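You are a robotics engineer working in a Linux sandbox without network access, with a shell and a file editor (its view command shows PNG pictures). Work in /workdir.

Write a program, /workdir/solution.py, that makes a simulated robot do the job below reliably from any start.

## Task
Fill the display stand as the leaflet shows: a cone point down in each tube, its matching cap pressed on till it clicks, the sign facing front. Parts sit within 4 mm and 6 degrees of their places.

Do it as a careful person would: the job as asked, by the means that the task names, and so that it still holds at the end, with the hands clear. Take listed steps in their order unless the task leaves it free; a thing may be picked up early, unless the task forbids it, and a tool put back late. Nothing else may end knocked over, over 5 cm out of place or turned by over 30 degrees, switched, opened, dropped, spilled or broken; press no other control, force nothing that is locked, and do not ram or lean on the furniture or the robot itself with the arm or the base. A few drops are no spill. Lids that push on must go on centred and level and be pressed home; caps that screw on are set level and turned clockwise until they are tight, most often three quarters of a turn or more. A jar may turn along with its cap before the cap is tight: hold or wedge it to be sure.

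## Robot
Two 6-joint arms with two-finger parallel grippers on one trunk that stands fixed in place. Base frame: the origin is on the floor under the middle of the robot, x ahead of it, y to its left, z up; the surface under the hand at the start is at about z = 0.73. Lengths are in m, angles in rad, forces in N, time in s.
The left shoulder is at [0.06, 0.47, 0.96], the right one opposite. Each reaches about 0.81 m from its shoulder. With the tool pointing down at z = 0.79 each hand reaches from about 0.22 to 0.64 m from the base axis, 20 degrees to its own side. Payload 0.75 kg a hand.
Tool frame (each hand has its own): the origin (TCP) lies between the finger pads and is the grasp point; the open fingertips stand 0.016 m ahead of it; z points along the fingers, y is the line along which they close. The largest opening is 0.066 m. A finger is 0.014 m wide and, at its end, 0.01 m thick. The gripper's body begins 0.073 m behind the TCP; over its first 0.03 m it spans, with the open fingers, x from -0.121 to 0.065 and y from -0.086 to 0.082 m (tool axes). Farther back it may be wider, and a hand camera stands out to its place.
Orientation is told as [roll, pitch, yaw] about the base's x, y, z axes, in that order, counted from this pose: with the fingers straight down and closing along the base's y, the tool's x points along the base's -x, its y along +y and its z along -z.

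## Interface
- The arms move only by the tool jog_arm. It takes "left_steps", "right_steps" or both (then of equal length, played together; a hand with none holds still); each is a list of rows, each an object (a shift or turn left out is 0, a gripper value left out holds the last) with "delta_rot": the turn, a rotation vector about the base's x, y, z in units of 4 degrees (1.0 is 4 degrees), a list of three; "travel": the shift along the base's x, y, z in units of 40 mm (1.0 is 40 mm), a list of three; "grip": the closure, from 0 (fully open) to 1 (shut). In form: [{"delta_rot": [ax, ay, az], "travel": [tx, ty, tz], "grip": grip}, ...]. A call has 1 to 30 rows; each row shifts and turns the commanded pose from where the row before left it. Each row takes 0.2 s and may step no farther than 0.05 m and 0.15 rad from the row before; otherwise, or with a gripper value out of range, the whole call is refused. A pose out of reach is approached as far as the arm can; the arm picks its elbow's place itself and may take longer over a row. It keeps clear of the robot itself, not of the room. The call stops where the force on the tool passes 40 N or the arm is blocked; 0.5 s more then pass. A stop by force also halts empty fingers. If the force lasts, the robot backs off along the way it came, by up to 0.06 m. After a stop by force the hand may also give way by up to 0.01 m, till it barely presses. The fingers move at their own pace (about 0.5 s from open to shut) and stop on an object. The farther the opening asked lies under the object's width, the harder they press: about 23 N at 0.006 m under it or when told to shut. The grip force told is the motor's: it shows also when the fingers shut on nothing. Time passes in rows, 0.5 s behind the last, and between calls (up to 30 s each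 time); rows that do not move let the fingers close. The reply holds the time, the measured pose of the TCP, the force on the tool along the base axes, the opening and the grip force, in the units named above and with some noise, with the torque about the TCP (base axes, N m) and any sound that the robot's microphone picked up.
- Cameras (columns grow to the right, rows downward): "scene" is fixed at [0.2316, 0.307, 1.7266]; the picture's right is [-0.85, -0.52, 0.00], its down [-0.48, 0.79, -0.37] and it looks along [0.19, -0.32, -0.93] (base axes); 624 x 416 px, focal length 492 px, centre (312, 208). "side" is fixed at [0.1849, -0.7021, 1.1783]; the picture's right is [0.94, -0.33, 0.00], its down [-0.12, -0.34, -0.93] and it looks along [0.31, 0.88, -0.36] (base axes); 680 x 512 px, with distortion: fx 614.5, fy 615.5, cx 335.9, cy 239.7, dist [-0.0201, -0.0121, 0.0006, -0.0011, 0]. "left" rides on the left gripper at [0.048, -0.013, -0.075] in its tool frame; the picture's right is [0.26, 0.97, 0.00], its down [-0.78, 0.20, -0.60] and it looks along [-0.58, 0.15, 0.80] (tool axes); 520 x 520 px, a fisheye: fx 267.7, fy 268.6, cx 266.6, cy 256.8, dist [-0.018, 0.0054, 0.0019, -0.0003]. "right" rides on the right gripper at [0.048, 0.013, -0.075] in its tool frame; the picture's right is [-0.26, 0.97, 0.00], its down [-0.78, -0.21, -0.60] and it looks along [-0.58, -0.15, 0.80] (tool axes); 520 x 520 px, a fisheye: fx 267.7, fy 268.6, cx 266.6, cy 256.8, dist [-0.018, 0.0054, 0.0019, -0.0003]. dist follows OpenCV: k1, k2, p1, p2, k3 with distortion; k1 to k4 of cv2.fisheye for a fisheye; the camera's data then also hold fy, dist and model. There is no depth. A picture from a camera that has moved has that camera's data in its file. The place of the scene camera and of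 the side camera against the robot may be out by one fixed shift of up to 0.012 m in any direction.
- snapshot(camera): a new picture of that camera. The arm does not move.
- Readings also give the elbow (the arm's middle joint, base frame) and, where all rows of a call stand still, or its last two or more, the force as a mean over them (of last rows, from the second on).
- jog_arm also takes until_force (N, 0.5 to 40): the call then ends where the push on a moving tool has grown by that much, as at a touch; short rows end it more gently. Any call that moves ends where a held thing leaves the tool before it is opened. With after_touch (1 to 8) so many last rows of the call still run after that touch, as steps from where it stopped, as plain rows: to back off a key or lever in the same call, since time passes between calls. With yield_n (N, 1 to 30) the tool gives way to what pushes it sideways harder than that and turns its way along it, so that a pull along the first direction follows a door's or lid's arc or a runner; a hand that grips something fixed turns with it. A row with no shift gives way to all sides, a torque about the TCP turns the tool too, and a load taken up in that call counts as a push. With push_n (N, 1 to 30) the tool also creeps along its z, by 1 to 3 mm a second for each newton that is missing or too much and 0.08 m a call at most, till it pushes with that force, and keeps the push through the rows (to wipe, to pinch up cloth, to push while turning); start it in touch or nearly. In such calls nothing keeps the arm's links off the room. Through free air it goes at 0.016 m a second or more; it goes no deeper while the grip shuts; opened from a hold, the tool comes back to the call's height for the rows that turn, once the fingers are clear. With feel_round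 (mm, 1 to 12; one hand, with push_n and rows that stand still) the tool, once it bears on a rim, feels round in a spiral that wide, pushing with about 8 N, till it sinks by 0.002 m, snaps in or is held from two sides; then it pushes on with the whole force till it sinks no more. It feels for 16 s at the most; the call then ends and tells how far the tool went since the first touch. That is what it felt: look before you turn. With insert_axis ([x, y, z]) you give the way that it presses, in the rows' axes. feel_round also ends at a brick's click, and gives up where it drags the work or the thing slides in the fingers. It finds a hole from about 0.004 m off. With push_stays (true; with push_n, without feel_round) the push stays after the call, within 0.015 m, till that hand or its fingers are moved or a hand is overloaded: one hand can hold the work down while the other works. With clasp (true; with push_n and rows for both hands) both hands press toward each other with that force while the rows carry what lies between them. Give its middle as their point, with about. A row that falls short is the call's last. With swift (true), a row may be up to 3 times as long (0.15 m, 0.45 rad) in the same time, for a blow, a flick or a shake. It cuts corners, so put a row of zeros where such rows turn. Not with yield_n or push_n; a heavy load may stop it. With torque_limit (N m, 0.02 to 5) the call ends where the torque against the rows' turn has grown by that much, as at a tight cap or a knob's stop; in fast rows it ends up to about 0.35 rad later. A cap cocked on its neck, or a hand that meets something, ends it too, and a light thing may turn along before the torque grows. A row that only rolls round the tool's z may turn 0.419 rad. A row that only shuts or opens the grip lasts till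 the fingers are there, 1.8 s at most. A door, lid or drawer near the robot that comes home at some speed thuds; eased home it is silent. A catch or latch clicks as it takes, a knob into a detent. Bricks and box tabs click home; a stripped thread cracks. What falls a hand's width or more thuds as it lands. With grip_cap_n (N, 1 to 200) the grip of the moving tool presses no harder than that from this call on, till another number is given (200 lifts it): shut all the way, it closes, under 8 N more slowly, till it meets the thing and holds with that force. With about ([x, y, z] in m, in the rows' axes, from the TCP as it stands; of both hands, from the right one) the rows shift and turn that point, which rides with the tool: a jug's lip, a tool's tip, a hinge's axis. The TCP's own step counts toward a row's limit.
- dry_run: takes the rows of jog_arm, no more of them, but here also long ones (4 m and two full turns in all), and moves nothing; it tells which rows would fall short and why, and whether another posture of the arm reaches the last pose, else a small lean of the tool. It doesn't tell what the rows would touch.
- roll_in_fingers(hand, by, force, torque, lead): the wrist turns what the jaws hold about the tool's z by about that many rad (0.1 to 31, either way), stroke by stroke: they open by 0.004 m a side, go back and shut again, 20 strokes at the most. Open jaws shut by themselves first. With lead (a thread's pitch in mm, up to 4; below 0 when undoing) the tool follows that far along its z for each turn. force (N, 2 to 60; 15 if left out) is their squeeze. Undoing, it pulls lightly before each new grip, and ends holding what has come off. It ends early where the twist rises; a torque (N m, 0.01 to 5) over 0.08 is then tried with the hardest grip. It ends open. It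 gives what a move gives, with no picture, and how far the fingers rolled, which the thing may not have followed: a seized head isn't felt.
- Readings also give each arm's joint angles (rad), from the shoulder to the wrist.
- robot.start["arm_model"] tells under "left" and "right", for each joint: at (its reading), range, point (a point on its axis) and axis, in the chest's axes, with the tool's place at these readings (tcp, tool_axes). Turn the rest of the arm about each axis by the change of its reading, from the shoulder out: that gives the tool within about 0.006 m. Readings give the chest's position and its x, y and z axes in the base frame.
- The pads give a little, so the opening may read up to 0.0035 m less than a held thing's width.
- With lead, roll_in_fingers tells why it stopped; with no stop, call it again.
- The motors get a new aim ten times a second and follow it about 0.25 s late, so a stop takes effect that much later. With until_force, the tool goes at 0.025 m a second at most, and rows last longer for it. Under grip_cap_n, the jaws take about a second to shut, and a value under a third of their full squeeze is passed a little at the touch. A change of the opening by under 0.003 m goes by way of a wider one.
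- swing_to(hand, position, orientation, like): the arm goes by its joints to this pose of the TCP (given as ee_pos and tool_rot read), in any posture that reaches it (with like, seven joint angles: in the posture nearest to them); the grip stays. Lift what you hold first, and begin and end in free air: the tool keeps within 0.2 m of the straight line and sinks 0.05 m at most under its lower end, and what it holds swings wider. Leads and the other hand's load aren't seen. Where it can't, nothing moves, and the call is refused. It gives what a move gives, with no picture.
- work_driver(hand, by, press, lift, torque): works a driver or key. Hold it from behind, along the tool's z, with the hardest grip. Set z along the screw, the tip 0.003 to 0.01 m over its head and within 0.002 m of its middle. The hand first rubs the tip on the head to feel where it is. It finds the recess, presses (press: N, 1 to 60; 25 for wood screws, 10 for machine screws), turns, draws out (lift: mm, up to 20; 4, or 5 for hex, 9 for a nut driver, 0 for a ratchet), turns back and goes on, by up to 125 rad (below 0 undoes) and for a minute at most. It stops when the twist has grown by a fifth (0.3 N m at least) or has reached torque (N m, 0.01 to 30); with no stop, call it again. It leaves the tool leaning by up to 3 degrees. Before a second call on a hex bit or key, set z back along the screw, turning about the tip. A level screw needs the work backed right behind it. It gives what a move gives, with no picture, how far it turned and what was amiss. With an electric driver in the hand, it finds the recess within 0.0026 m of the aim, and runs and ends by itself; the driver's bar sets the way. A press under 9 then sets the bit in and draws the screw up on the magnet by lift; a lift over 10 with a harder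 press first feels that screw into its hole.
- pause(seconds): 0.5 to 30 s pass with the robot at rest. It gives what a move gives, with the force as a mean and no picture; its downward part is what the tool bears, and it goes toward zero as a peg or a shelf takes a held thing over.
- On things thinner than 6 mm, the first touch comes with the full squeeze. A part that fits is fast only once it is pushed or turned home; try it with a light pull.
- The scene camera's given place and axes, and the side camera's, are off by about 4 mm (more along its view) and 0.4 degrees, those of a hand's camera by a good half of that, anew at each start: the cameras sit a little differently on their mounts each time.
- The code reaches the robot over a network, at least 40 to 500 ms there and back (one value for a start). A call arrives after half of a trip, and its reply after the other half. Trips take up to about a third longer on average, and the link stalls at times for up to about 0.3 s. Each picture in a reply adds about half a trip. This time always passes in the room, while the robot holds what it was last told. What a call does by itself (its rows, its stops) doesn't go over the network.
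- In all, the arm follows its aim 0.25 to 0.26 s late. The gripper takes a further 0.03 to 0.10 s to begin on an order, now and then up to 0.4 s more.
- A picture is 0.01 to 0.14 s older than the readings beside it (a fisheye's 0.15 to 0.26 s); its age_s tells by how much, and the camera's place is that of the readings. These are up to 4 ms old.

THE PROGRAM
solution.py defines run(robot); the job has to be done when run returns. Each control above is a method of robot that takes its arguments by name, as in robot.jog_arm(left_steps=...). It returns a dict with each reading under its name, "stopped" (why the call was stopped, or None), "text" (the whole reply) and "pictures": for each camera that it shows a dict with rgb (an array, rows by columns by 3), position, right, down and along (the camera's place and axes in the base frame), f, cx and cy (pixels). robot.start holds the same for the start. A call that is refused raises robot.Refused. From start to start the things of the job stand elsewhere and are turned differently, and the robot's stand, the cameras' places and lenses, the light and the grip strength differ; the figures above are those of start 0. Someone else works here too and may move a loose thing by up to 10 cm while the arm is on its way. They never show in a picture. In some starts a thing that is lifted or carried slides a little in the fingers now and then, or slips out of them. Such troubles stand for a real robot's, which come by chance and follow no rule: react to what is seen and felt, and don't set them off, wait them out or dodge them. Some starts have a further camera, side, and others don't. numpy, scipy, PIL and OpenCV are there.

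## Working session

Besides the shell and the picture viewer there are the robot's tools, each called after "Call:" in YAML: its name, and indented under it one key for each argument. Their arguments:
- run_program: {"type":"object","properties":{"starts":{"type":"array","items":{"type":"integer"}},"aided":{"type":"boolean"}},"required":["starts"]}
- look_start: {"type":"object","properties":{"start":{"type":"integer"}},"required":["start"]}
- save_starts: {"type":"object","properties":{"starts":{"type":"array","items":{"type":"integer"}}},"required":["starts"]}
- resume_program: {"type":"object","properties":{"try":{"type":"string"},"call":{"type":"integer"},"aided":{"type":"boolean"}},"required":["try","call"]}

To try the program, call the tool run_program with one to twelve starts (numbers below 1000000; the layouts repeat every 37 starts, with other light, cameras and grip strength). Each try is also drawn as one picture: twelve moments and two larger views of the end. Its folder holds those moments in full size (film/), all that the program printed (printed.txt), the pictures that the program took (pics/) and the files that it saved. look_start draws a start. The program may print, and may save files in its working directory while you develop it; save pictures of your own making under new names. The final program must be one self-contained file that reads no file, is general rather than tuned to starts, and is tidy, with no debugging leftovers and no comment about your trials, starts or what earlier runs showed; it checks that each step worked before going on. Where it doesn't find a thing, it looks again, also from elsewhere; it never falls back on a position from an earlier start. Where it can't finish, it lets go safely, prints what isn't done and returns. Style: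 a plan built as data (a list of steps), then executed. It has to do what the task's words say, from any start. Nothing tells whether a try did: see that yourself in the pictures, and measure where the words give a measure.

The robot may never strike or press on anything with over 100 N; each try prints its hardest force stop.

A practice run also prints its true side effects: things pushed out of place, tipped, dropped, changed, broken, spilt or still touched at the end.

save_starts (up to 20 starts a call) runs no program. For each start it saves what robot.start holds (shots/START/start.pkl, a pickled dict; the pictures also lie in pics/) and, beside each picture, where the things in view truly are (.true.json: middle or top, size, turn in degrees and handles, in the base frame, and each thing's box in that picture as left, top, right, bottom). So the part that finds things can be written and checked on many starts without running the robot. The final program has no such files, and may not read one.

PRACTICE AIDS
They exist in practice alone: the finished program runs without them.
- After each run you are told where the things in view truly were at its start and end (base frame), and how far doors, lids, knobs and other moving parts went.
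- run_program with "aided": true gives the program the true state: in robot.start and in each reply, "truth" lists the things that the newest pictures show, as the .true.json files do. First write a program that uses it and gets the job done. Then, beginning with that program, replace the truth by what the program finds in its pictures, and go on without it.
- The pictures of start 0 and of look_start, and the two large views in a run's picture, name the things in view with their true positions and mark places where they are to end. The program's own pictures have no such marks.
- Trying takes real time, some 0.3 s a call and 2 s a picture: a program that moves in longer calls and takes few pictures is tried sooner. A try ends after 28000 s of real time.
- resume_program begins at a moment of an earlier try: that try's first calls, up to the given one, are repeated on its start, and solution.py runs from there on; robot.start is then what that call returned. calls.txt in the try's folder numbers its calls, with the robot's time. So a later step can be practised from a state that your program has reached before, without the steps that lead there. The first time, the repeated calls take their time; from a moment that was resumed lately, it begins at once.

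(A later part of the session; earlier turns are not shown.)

View /workdir/v/m0.png

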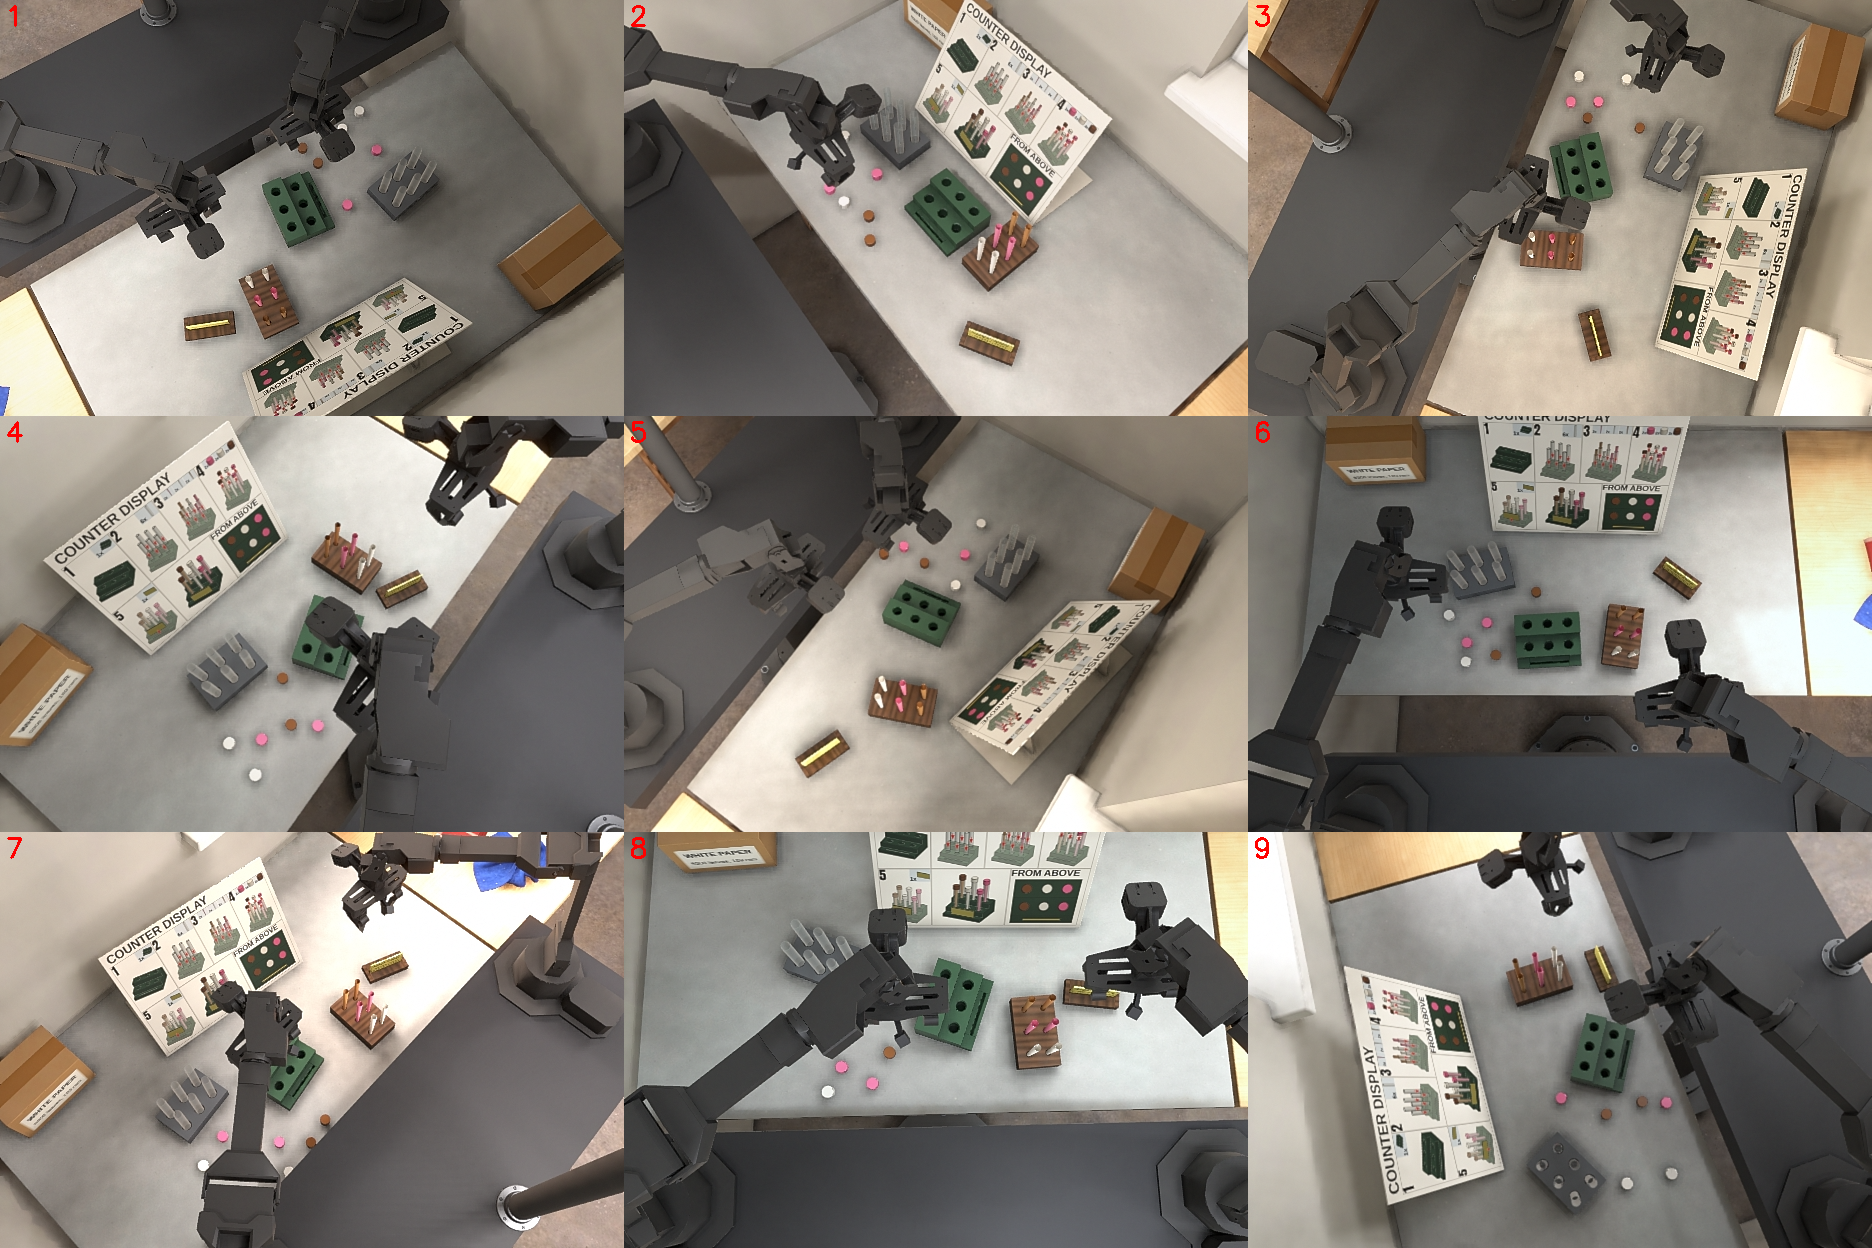

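View /workdir/v/m1.png

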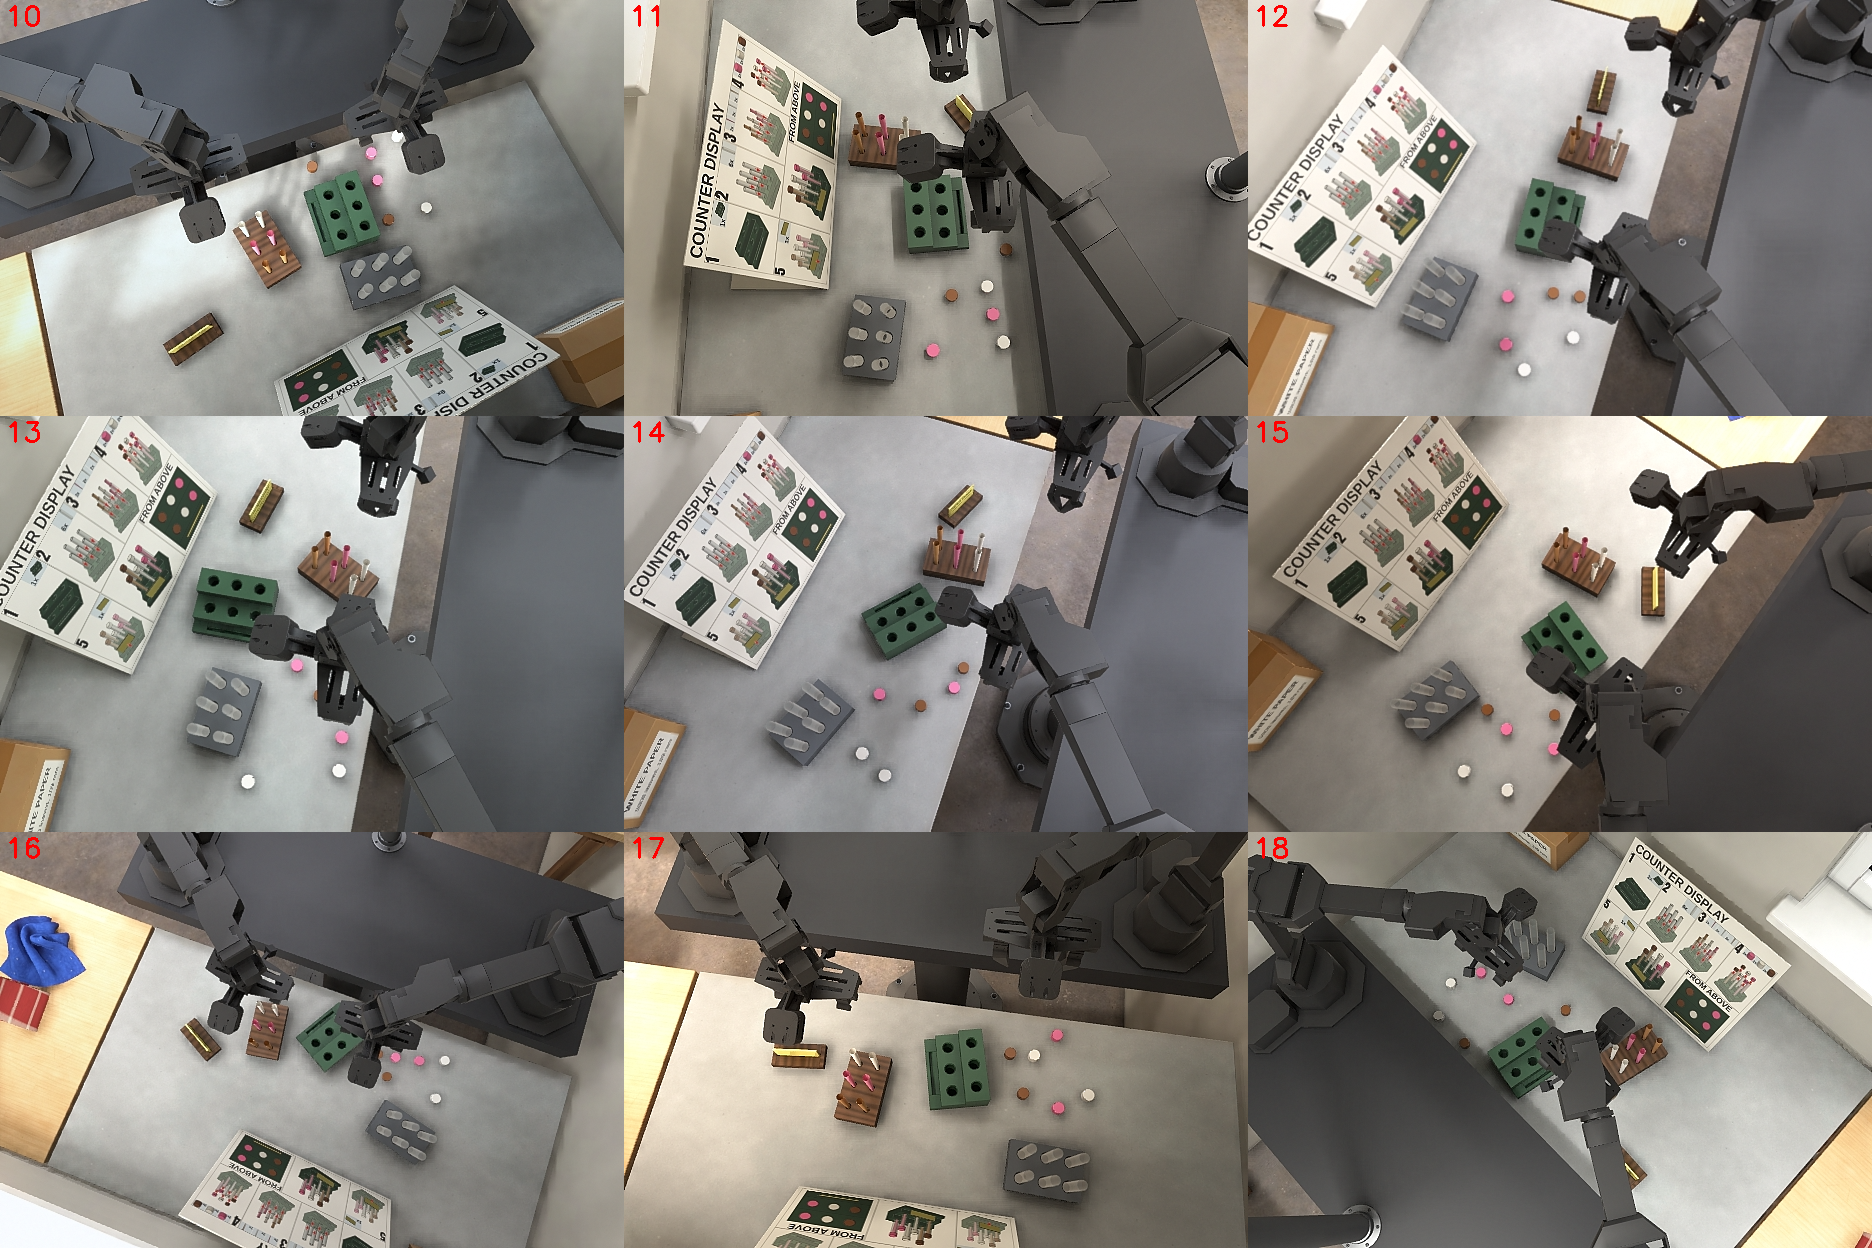

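```bash
cd /workdir; cat > truth.py <<'E'
import json,glob,numpy as np
def truth(s):
    T=[]
    for f in sorted(glob.glob(f'/workdir/shots/{s}/pics/*.true.json')):
        for t in json.load(open(f))['things']:
            if not any(u['name']==t['name'] and np.allclose(u['centre'],t['centre'],atol=1e-3) for u in T): T.append(t)
    return T
E
python3 -c "
from truth import *
names=set()
for s in range(37):
    T=truth(s)
    for t in T: names.add((t['name'],tuple(t['size']),tuple(t['foot_top_z'])))
    g=lambda n:[t for t in T if n in t['name']]
    st=g('stand')[0]; tu=g('tube'); co=g('cone'); sg=g('sign'); ca=g('cap')
    m=lambda L:np.round(np.mean([t['centre'][:2] for t in L],0),3)
    print(s,'st',st['centre'],st['yaw'],'tu',len(tu),m(tu),tu[0]['yaw'],'co',len(co),m(co),co[0]['yaw'],'sg',[(x['centre'][:2],x['yaw']) for x in sg],'caps',[t['centre'][:2] for t in ca])
for n in sorted(names): print(n)
"
```

```text
0 st [0.431, 0.054, 0.758] -172.0 tu 6 [0.583 0.325] -113.0 co 6 [ 0.42  -0.107] -61.0 sg [([0.624, -0.186], -123.0)] caps [[0.483, 0.157], [0.47, 0.37]]
1 st [0.381, 0.033, 0.758] 172.0 tu 6 [0.468 0.272] -81.0 co 6 [ 0.53  -0.141] -97.0 sg [([0.504, -0.279], -114.0)] caps [[0.307, 0.135], [0.264, 0.235]]
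2 st [0.544, 0.002, 0.758] -89.0 tu 6 [0.578 0.24 ] -86.0 co 6 [ 0.574 -0.143] -88.0 sg [([0.435, -0.271], -60.0)] caps [[0.377, 0.056], [0.486, 0.317]]
3 st [0.343, 0.14, 0.758] -57.0 tu 6 [0.54  0.255] -92.0 co 6 [ 0.346 -0.061] -73.0 sg [([0.509, -0.208], -55.0)] caps [[0.312, 0.274], [0.368, 0.402]]
4 st [0.418, -0.018, 0.758] -71.0 tu 6 [0.549 0.173] -101.0 co 6 [ 0.496 -0.19 ] -89.0 sg [([0.356, -0.216], -116.0)] caps [[0.446, 0.113], [0.45, 0.287]]
5 st [0.399, 0.091, 0.758] -171.0 tu 6 [0.505 0.306] -94.0 co 6 [ 0.488 -0.116] -67.0 sg [([0.405, -0.307], -110.0)] caps [[0.229, 0.168], [0.426, 0.196]]
6 st [0.427, 0.131, 0.758] -87.0 tu 6 [0.593 0.294] -77.0 co 6 [ 0.439 -0.045] -98.0 sg [([0.584, -0.183], -128.0)] caps [[0.395, 0.256], [0.379, 0.325]]
7 st [0.362, 0.084, 0.758] -80.0 tu 6 [0.461 0.292] -82.0 co 6 [ 0.32  -0.143] -93.0 sg [([0.372, -0.294], -113.0)] caps [[0.202, 0.17], [0.342, 0.37]]
8 st [0.416, -0.028, 0.758] -20.0 tu 6 [0.518 0.235] -112.0 co 6 [ 0.359 -0.187] -87.0 sg [([0.437, -0.308], -97.0)] caps [[0.326, 0.106], [0.377, 0.282]]
9 st [0.352, 0.024, 0.758] -122.0 tu 6 [0.515 0.242] -62.0 co 6 [ 0.436 -0.197] -90.0 sg [([0.282, -0.181], -88.0)] caps [[0.305, 0.152], [0.399, 0.305]]
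10 st [0.365, 0.074, 0.758] -3.0 tu 6 [0.52  0.102] -94.0 co 6 [ 0.381 -0.1  ] -78.0 sg [([0.503, -0.299], -75.0)] caps [[0.236, 0.057], [0.415, 0.257]]
11 st [0.345, 0.0, 0.758] -89.0 tu 6 [0.477 0.232] -101.0 co 6 [ 0.442 -0.154] -100.0 sg [([0.259, -0.211], -58.0)] caps [[0.211, 0.083], [0.257, 0.154]]
12 st [0.496, 0.101, 0.758] -84.0 tu 6 [0.655 0.327] -92.0 co 6 [ 0.46  -0.084] -91.0 sg [([0.491, -0.25], -85.0)] caps [[0.389, 0.232], [0.448, 0.402]]
13 st [0.556, 0.018, 0.758] -178.0 tu 6 [0.524 0.218] -94.0 co 6 [ 0.371 -0.094] -116.0 sg [([0.56, -0.216], -104.0)] caps [[0.298, 0.073], [0.293, 0.277]]
14 st [0.549, 0.034, 0.758] 50.0 tu 6 [0.646 0.303] -109.0 co 6 [ 0.484 -0.139] -83.0 sg [([0.524, -0.289], -111.0)] caps [[0.449, 0.199], [0.528, 0.328]]
15 st [0.461, 0.043, 0.758] 163.0 tu 6 [0.602 0.29 ] -103.0 co 6 [ 0.55  -0.128] -82.0 sg [([0.382, -0.182], -55.0)] caps [[0.39, 0.165], [0.468, 0.366]]
16 st [0.323, 0.041, 0.758] -30.0 tu 6 [0.494 0.286] -104.0 co 6 [ 0.368 -0.124] -80.0 sg [([0.452, -0.284], -118.0)] caps [[0.324, 0.17], [0.381, 0.347]]
17 st [0.406, 0.082, 0.758] 13.0 tu 6 [0.581 0.278] -92.0 co 6 [ 0.47 -0.1 ] -94.0 sg [([0.418, -0.251], -84.0)] caps [[0.349, 0.192], [0.417, 0.359]]
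18 st [0.29, 0.029, 0.758] -10.0 tu 6 [0.482 0.227] -73.0 co 6 [ 0.464 -0.134] -103.0 sg [([0.268, -0.288], -93.0)] caps [[0.207, 0.167], [0.209, 0.261]]
19 st [0.474, 0.05, 0.758] 23.0 tu 6 [0.594 0.272] -121.0 co 6 [ 0.532 -0.138] -88.0 sg [([0.545, -0.3], -108.0)] caps [[0.348, 0.213], [0.402, 0.204]]
20 st [0.458, 0.089, 0.758] 42.0 tu 6 [0.56  0.304] -111.0 co 6 [ 0.509 -0.087] -95.0 sg [([0.57, -0.222], -126.0)] caps [[0.376, 0.25], [0.318, 0.288]]
21 st [0.504, 0.029, 0.758] 89.0 tu 6 [0.575 0.244] -104.0 co 6 [ 0.362 -0.153] -111.0 sg [([0.523, -0.241], -108.0)] caps [[0.327, 0.173], [0.467, 0.229]]
22 st [0.308, -0.02, 0.758] 102.0 tu 6 [0.525 0.225] -90.0 co 6 [ 0.422 -0.168] -89.0 sg [([0.468, -0.324], -99.0)] caps [[0.417, 0.152], [0.291, 0.174]]
23 st [0.558, -0.013, 0.758] -87.0 tu 6 [0.652 0.173] -76.0 co 6 [ 0.53  -0.175] -85.0 sg [([0.555, -0.302], -54.0)] caps [[0.504, 0.12], [0.622, 0.308]]
24 st [0.392, -0.016, 0.758] -115.0 tu 6 [0.568 0.11 ] -110.0 co 6 [ 0.385 -0.177] -87.0 sg [([0.575, -0.186], -86.0)] caps [[0.32, 0.206], [0.338, 0.15]]
25 st [0.401, 0.091, 0.758] -94.0 tu 6 [0.539 0.195] -89.0 co 6 [ 0.502 -0.136] -82.0 sg [([0.481, -0.274], -68.0)] caps [[0.315, 0.232], [0.531, 0.343]]
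26 st [0.444, 0.018, 0.758] -119.0 tu 6 [0.503 0.231] -94.0 co 6 [ 0.416 -0.15 ] -85.0 sg [([0.364, -0.358], -76.0)] caps [[0.25, 0.085], [0.261, 0.252]]
27 st [0.389, 0.126, 0.758] -136.0 tu 6 [0.57  0.297] -82.0 co 6 [ 0.457 -0.056] -84.0 sg [([0.519, -0.181], -85.0)] caps [[0.363, 0.273], [0.487, 0.418]]
28 st [0.439, 0.037, 0.758] -123.0 tu 6 [0.6   0.154] -92.0 co 6 [ 0.507 -0.147] -89.0 sg [([0.388, -0.204], -90.0)] caps [[0.349, 0.218], [0.32, 0.268]]
29 st [0.495, 0.02, 0.758] -95.0 tu 6 [0.524 0.251] -81.0 co 6 [ 0.577 -0.173] -75.0 sg [([0.348, -0.256], -125.0)] caps [[0.317, 0.139], [0.423, 0.301]]
30 st [0.45, -0.014, 0.758] -120.0 tu 6 [0.553 0.251] -89.0 co 6 [ 0.522 -0.171] -89.0 sg [([0.544, -0.31], -123.0)] caps [[0.483, 0.135], [0.349, 0.175]]
31 st [0.454, 0.025, 0.758] 69.0 tu 6 [0.569 0.23 ] -86.0 co 6 [ 0.408 -0.167] -113.0 sg [([0.452, -0.332], -123.0)] caps [[0.369, 0.163], [0.316, 0.182]]
32 st [0.437, 0.058, 0.758] 92.0 tu 6 [0.475 0.288] -60.0 co 6 [ 0.363 -0.103] -95.0 sg [([0.37, -0.308], -100.0)] caps [[0.273, 0.171], [0.365, 0.312]]
33 st [0.364, 0.044, 0.758] -69.0 tu 6 [0.49  0.302] -85.0 co 6 [ 0.406 -0.119] -78.0 sg [([0.478, -0.256], -58.0)] caps [[0.275, 0.18], [0.271, 0.337]]
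34 st [0.38, 0.075, 0.758] -120.0 tu 6 [0.477 0.346] -83.0 co 6 [ 0.372 -0.088] -89.0 sg [([0.406, -0.209], -121.0)] caps [[0.208, 0.213], [0.389, 0.31]]
35 st [0.455, 0.039, 0.758] -4.0 tu 6 [0.634 0.262] -77.0 co 6 [ 0.496 -0.111] -89.0 sg [([0.485, -0.305], -101.0)] caps [[0.521, 0.245], [0.534, 0.29]]
36 st [0.48, 0.086, 0.758] 35.0 tu 6 [0.552 0.305] -63.0 co 6 [ 0.368 -0.096] -66.0 sg [([0.528, -0.179], -97.0)] caps [[0.297, 0.134], [0.292, 0.325]]
('brown cap', (0.025, 0.025, 0.016), (0.73, 0.746))
('brown cone', (0.013, 0.013, 0.109), (0.738, 0.847))
('clear tube', (0.019, 0.019, 0.117), (0.736, 0.853))
('display stand', (0.15, 0.12, 0.056), (0.73, 0.786))
('pink cone', (0.013, 0.013, 0.109), (0.738, 0.847))
('sign', (0.09, 0.003, 0.042), (0.736, 0.778))
('white cap', (0.025, 0.025, 0.016), (0.73, 0.746))
('white cone', (0.013, 0.013, 0.109), (0.738, 0.847))
```

Call:
look_start:
  start: 6

```text
t: 0.0
left_ee_pos: [0.4776, 0.3655, 0.9957]
left_tool_rot: [0.005, 0.012, -0.002]
left_force: [-0.5, -0.5, 0.4]
left_moment: [-0.03, -0.02, -0.01]
left_grip_width: 0.066
left_gripper_force: 0.0
left_joint angles: [0.246, 0.264, 0.0, 1.436, -0.002, 1.456, 0.244]
left_elbow: [0.1911, 0.4387, 1.2355]
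right_ee_pos: [0.2814, -0.0694, 1.0534]
right_tool_rot: [-0.009, 0.009, 0.002]
right_force: [-1.2, 0.0, -0.6]
right_moment: [-0.03, 0.0, -0.02]
right_grip_width: 0.0659
right_gripper_force: 0.0
right_joint angles: [1.065, 0.361, 0.0, 1.096, 0.003, 1.695, 1.063]
right_elbow: [0.1393, -0.3279, 1.2196]
chest position: [0.0001, 0.0, 0.9601]
chest axes: [[1.0, -0.0002, 0.0], [0.0002, 1.0, 0.0], [0.0, 0.0, 1.0]]
pictures: runs/003_start6/pics/000_scene.png, runs/003_start6/pics/000_right.png, runs/003_start6/pics/000_left.png, runs/003_start6/pics/000_side.png
```

View /workdir/runs/003_start6/pics/000_side.png

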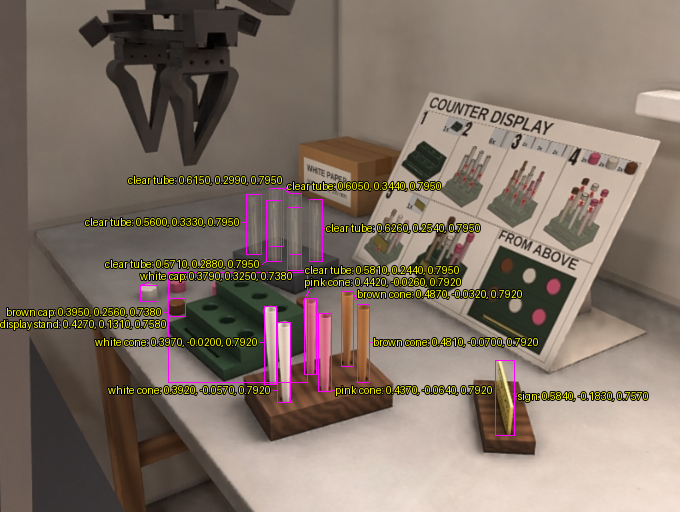

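```bash
cd /workdir; python3 -c "
import cv2,numpy as np
ims=[]
for s in [2,3,4,6,8,11]:
    im=cv2.imread(f'shots/{s}/pics/000_side.png')
    cv2.putText(im,str(s),(5,25),0,0.9,(0,0,255),2)
    ims.append(im)
cv2.imwrite(f'v/m.png',np.vstack([np.hstack(ims[i*3:i*3+3]) for i in range(2)]))
"
```

```text
(no output)
```

View /workdir/v/m.png

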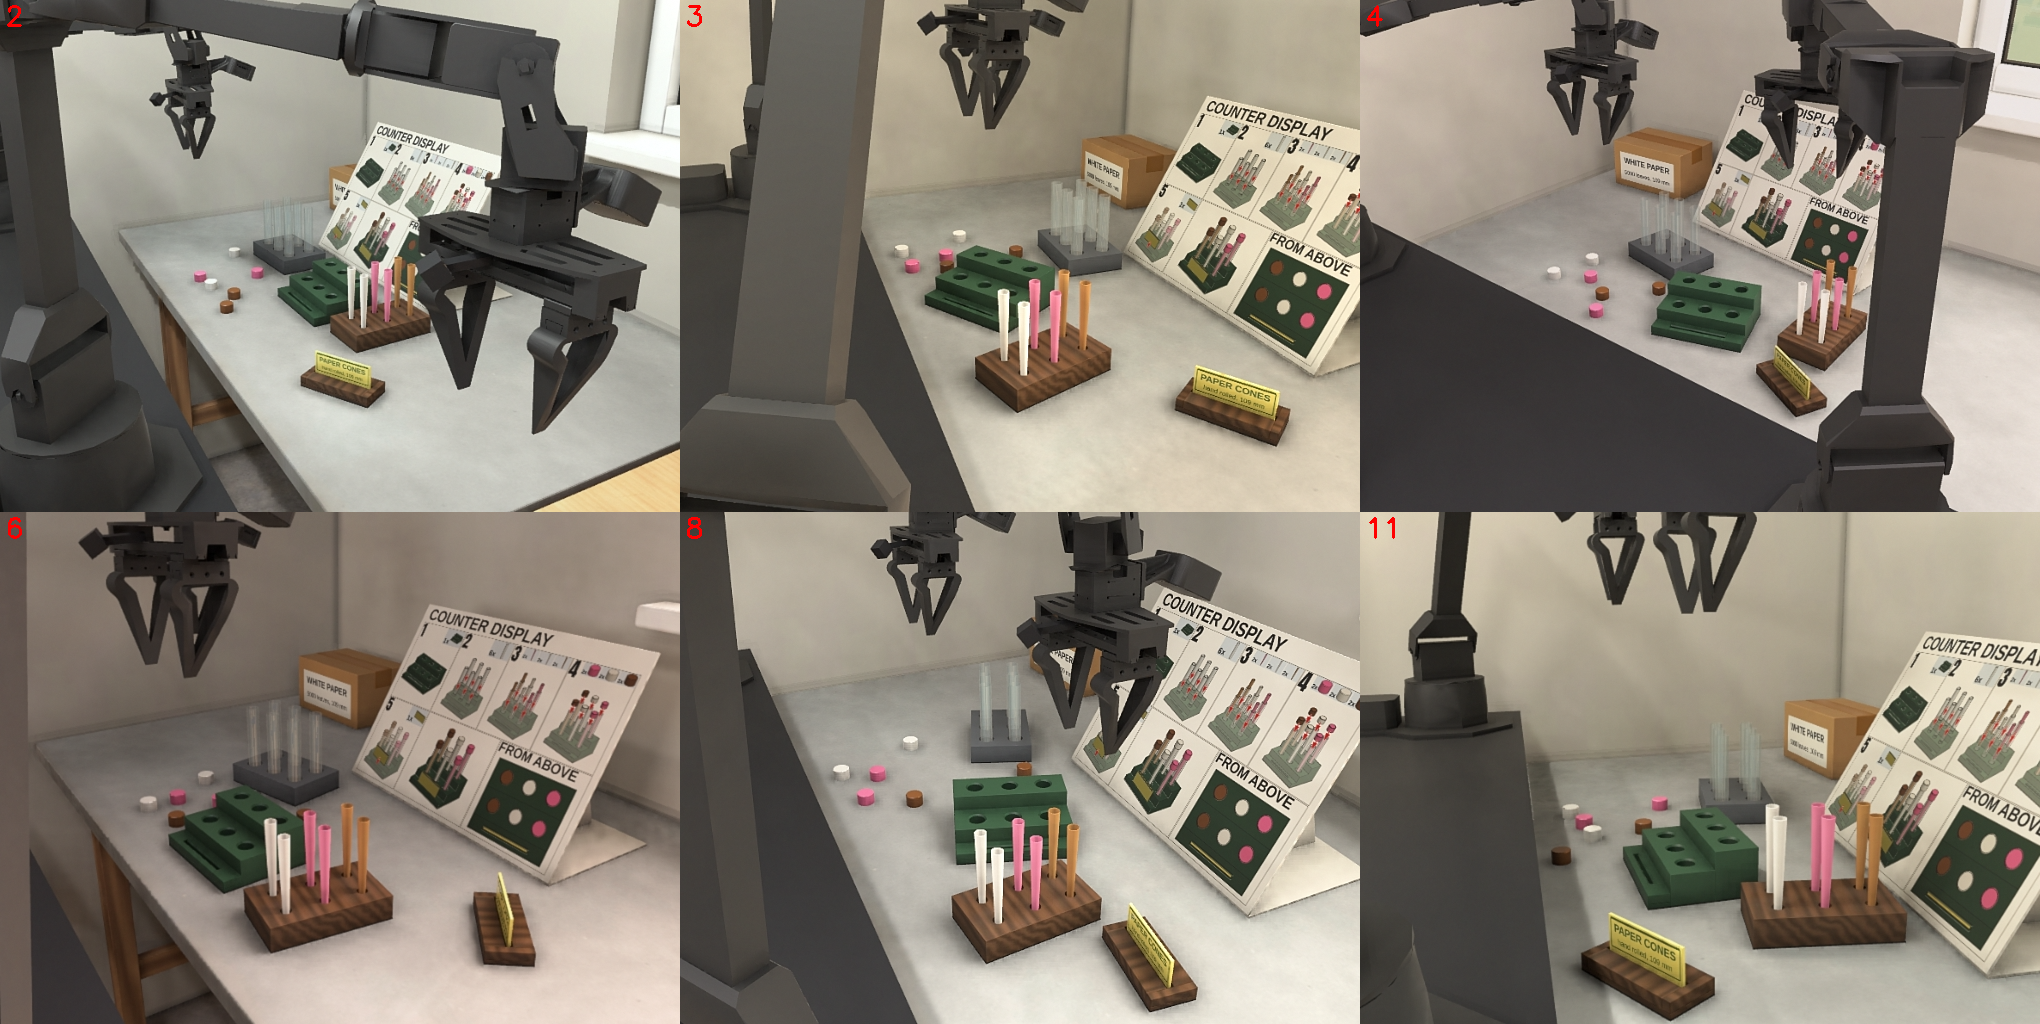

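```bash
cd /workdir; cat > solution.py <<'E'
import numpy as np, pickle, time, os, sys
from scipy.spatial.transform import Rotation as Rot
LOG=[]
def run(robot):
    print(os.getcwd(), sys.version, os.cpu_count(), [a for a in dir(robot) if not a.startswith('_')])
    r=robot.start
    def go(hand,d,rv=(0,0,0),grip=None,extra=0):
        d=np.array(d,float); rv=np.array(rv,float)
        n=int(max(1,np.ceil(np.linalg.norm(d)/0.03),np.ceil(np.linalg.norm(rv)/0.1)))
        row={'travel':list(d/n/0.04),'delta_rot':list(np.degrees(rv)/4/n)}
        if grip is not None: row['grip']=grip
        t=time.time()
        r=robot.jog_arm(**{hand+'_steps':[row]*n+[{}]*extra})
        print('go',hand,d,rv,'->',r['t'],r[hand+'_ee_pos'],r[hand+'_tool_rot'],r[hand+'_force'],r[hand+'_grip_width'],r['stopped'],list(r.get('pictures',{})),round(time.time()-t,2))
        LOG.append(r)
        return r
    def snap(c):
        t=time.time()
        r=robot.snapshot(camera=c); LOG.append(r); print('snap',c,r.get('t'),round(time.time()-t,2)); return r
    r=go('right',[0,-0.3,0]); print(r['text'])
    r=snap('scene'); print(r['text'])
    p=np.array(robot.start['left_ee_pos'])
    go('left',np.array([0.40,0.131,0.95])-p); snap('left')
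    go('left',[0,0,0]);go('left',[0,0,0])
    go('left',[0,0,-0.06]); snap('left')
    go('left',[0.03,0,-0.05]); snap('left')
    for i in range(6): go('left',[0.001,0,0])
    for i in range(8): go('left',[-0.001,0,0])
    for i in range(6): go('left',[0,0.001,0])
    for i in range(8): go('left',[0,-0.001,0])
    for i in range(8): go('left',[0,0,0.001])
    for i in range(8): go('left',[0,0,-0.001])
    snap('left'); snap('side')
    go('left',[0,0,0],[0,0,1.0]); snap('left')
    go('left',[0,0,0],[0,0,-2.0]); snap('left')
    go('left',[0,0,0.1],[0,0,1.0],grip=0.5); snap('left')
    go('left',[0.15,0.16,0],grip=1); snap('left')
    go('left',[0,0,-0.04],grip=0.5); snap('left')
    go('left',[-0.2,0,0],grip=0.5); snap('left')
    go('left',[0,0,-0.1],grip=0.3); snap('left')
    go('left',[0,0,0.2],grip=0.3); 
    pickle.dump(LOG,open('log.pkl','wb'))
E
```

```text
(no output)
```

Call:
run_program:
  starts: [6]
  aided: true

```text
start 6: the program ran to its end; ended at 71 s after 71 calls; force stops 0; side effects: none; picture: runs/004_start6/film.png
truly, at the start (base frame, m): display stand middle [0.427, 0.131, 0.758], turned -87.0 degrees; clear tube middle [0.56, 0.333, 0.795], turned -77.0 degrees; brown cone middle [0.487, -0.032, 0.792], turned -98.0 degrees; clear tube middle [0.571, 0.288, 0.795], turned -77.0 degrees; white cone middle [0.397, -0.02, 0.792], turned -98.0 degrees; clear tube middle [0.581, 0.244, 0.795], turned -77.0 degrees; pink cone middle [0.442, -0.026, 0.792], turned -98.0 degrees; clear tube middle [0.605, 0.344, 0.795], turned -77.0 degrees; brown cone middle [0.481, -0.07, 0.792], turned -98.0 degrees; clear tube middle [0.615, 0.299, 0.795], turned -77.0 degrees; white cone middle [0.392, -0.057, 0.792],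 turned -98.0 degrees; clear tube middle [0.626, 0.254, 0.795], turned -77.0 degrees; pink cone middle [0.437, -0.064, 0.792], turned -98.0 degrees; sign middle [0.584, -0.183, 0.757], turned -128.0 degrees; brown cap middle [0.395, 0.256, 0.738], turned -118.0 degrees; white cap middle [0.379, 0.325, 0.738], turned -91.0 degrees
truly, at the end (base frame, m): display stand middle [0.427, 0.131, 0.758], turned -87.0 degrees; clear tube middle [0.56, 0.333, 0.795], turned -77.0 degrees; brown cone middle [0.487, -0.032, 0.792], turned -98.0 degrees; clear tube middle [0.571, 0.288, 0.795], turned -77.0 degrees; white cone middle [0.397, -0.02, 0.792], turned -98.0 degrees; clear tube middle [0.581, 0.244, 0.795], turned -77.0 degrees; pink cone middle [0.442, -0.026, 0.792], turned -98.0 degrees; clear tube middle [0.605, 0.344, 0.795], turned -77.0 degrees; brown cone middle [0.481, -0.07, 0.792], turned -98.0 degrees; clear tube middle [0.615, 0.299, 0.795], turned -77.0 degrees; white cone middle [0.392, -0.057, 0.792], turned -98.0 degrees; clear tube middle [0.626, 0.254, 0.795], turned -77.0 degrees; pink cone middle [0.437, -0.064, 0.792], turned -98.0 degrees; sign middle [0.584, -0.183, 0.757], turned -128.0 degrees; brown cap middle [0.395, 0.256, 0.738], turned -118.0 degrees; white cap middle [0.379, 0.325, 0.738], turned -91.0 degrees
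.] -> 41.2 [0.4242, 0.1334, 0.8377] [0.026, 0.023, -0.002] [-4.2, 4.2, -3.1] 0.066 None [] 1.46
go left [0.    0.    0.001] [0. 0. 0.] -> 42.1 [0.4243, 0.1332, 0.838] [0.026, 0.023, -0.002] [-3.2, 4.2, -3.5] 0.066 None [] 1.03
go left [ 0.     0.    -0.001] [0. 0. 0.] -> 43.0 [0.4242, 0.1331, 0.8381] [0.026, 0.023, -0.002] [-2.3, 3.1, -2.6] 0.066 None [] 0.92
go left [ 0.     0.    -0.001] [0. 0. 0.] -> 43.9 [0.4243, 0.1329, 0.8383] [0.024, 0.021, -0.002] [-1.9, 3.4, -1.0] 0.066 None [] 0.88
go left [ 0.     0.    -0.001] [0. 0. 0.] -> 44.8 [0.4245, 0.1327, 0.8385] [0.024, 0.021, -0.002] [-2.0, 2.0, -0.3] 0.066 None [] 0.95
go left [ 0.     0.    -0.001] [0. 0. 0.] -> 45.7 [0.4249, 0.1323, 0.8387] [0.023, 0.019, -0.002] [-2.1, 2.1, 0.2] 0.066 None [] 1.04
go left [ 0.     0.    -0.001] [0. 0. 0.] -> 46.5 [0.4256, 0.1317, 0.8387] [0.021, 0.015, -0.002] [3.7, -3.4, -0.2] 0.066 None [] 1.33
go left [ 0.     0.    -0.001] [0. 0. 0.] -> 47.4 [0.4258, 0.1315, 0.8387] [0.019, 0.015, -0.002] [2.3, -1.3, 1.1] 0.066 None [] 0.83
go left [ 0.     0.    -0.001] [0. 0. 0.] -> 48.3 [0.4263, 0.1309, 0.8386] [0.017, 0.013, -0.001] [5.2, -3.8, 1.5] 0.066 None [] 0.87
go left [ 0.     0.    -0.001] [0. 0. 0.] -> 49.3 [0.4263, 0.1309, 0.8385] [0.016, 0.013, -0.003] [1.2, -1.6, 1.1] 0.066 None [] 0.94
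snap left None 1.85
snap side None 1.94
go left [0. 0. 0.] [0. 0. 1.] -> 52.8 [0.4255, 0.1319, 0.8381] [0.023, -0.012, 0.995] [-3.3, 4.5, 0.3] 0.066 None [] 2.85
snap left None 2.35
go left [0. 0. 0.] [ 0.  0. -2.] -> 57.7 [0.4257, 0.1301, 0.8363] [-0.003, 0.014, -1.0] [3.1, -3.8, -0.3] 0.066 None [] 4.88
snap left None 1.97
go left [0.  0.  0.1] [0. 0. 1.] -> 60.7 [0.4258, 0.1313, 0.9206] [0.035, 0.037, -0.005] [-0.2, 0.7, -5.1] 0.0331 None [] 2.35
snap left None 1.84
go left [0.15 0.16 0.  ] [0. 0. 0.] -> 63.3 [0.5759, 0.2899, 0.941] [0.007, 0.009, -0.004] [-17.9, 6.5, -4.5] 0.0002 None [] 2.1
snap left None 2.27
go left [ 0.    0.   -0.04] [0. 0. 0.] -> 64.7 [0.5782, 0.2895, 0.9068] [0.003, 0.0, -0.003] [2.8, -1.3, 4.2] 0.0331 None [] 1.21
snap left None 1.9
go left [-0.2  0.   0. ] [0. 0. 0.] -> 67.0 [0.3808, 0.2909, 0.8974] [0.016, 0.023, -0.004] [9.1, -5.5, -0.3] 0.0331 None [] 2.26
snap left None 1.88
go left [ 0.   0.  -0.1] [0. 0. 0.] -> 68.8 [0.3783, 0.2887, 0.8099] [-0.002, -0.007, -0.001] [1.9, -0.9, 3.0] 0.0458 None [] 1.42
snap left None 2.25
go left [0.  0.  0.2] [0. 0. 0.] -> 71.2 [0.3771, 0.2901, 0.9908] [0.023, 0.028, 0.0] [-0.2, 0.8, -5.9] 0.0458 None [] 2.14
```

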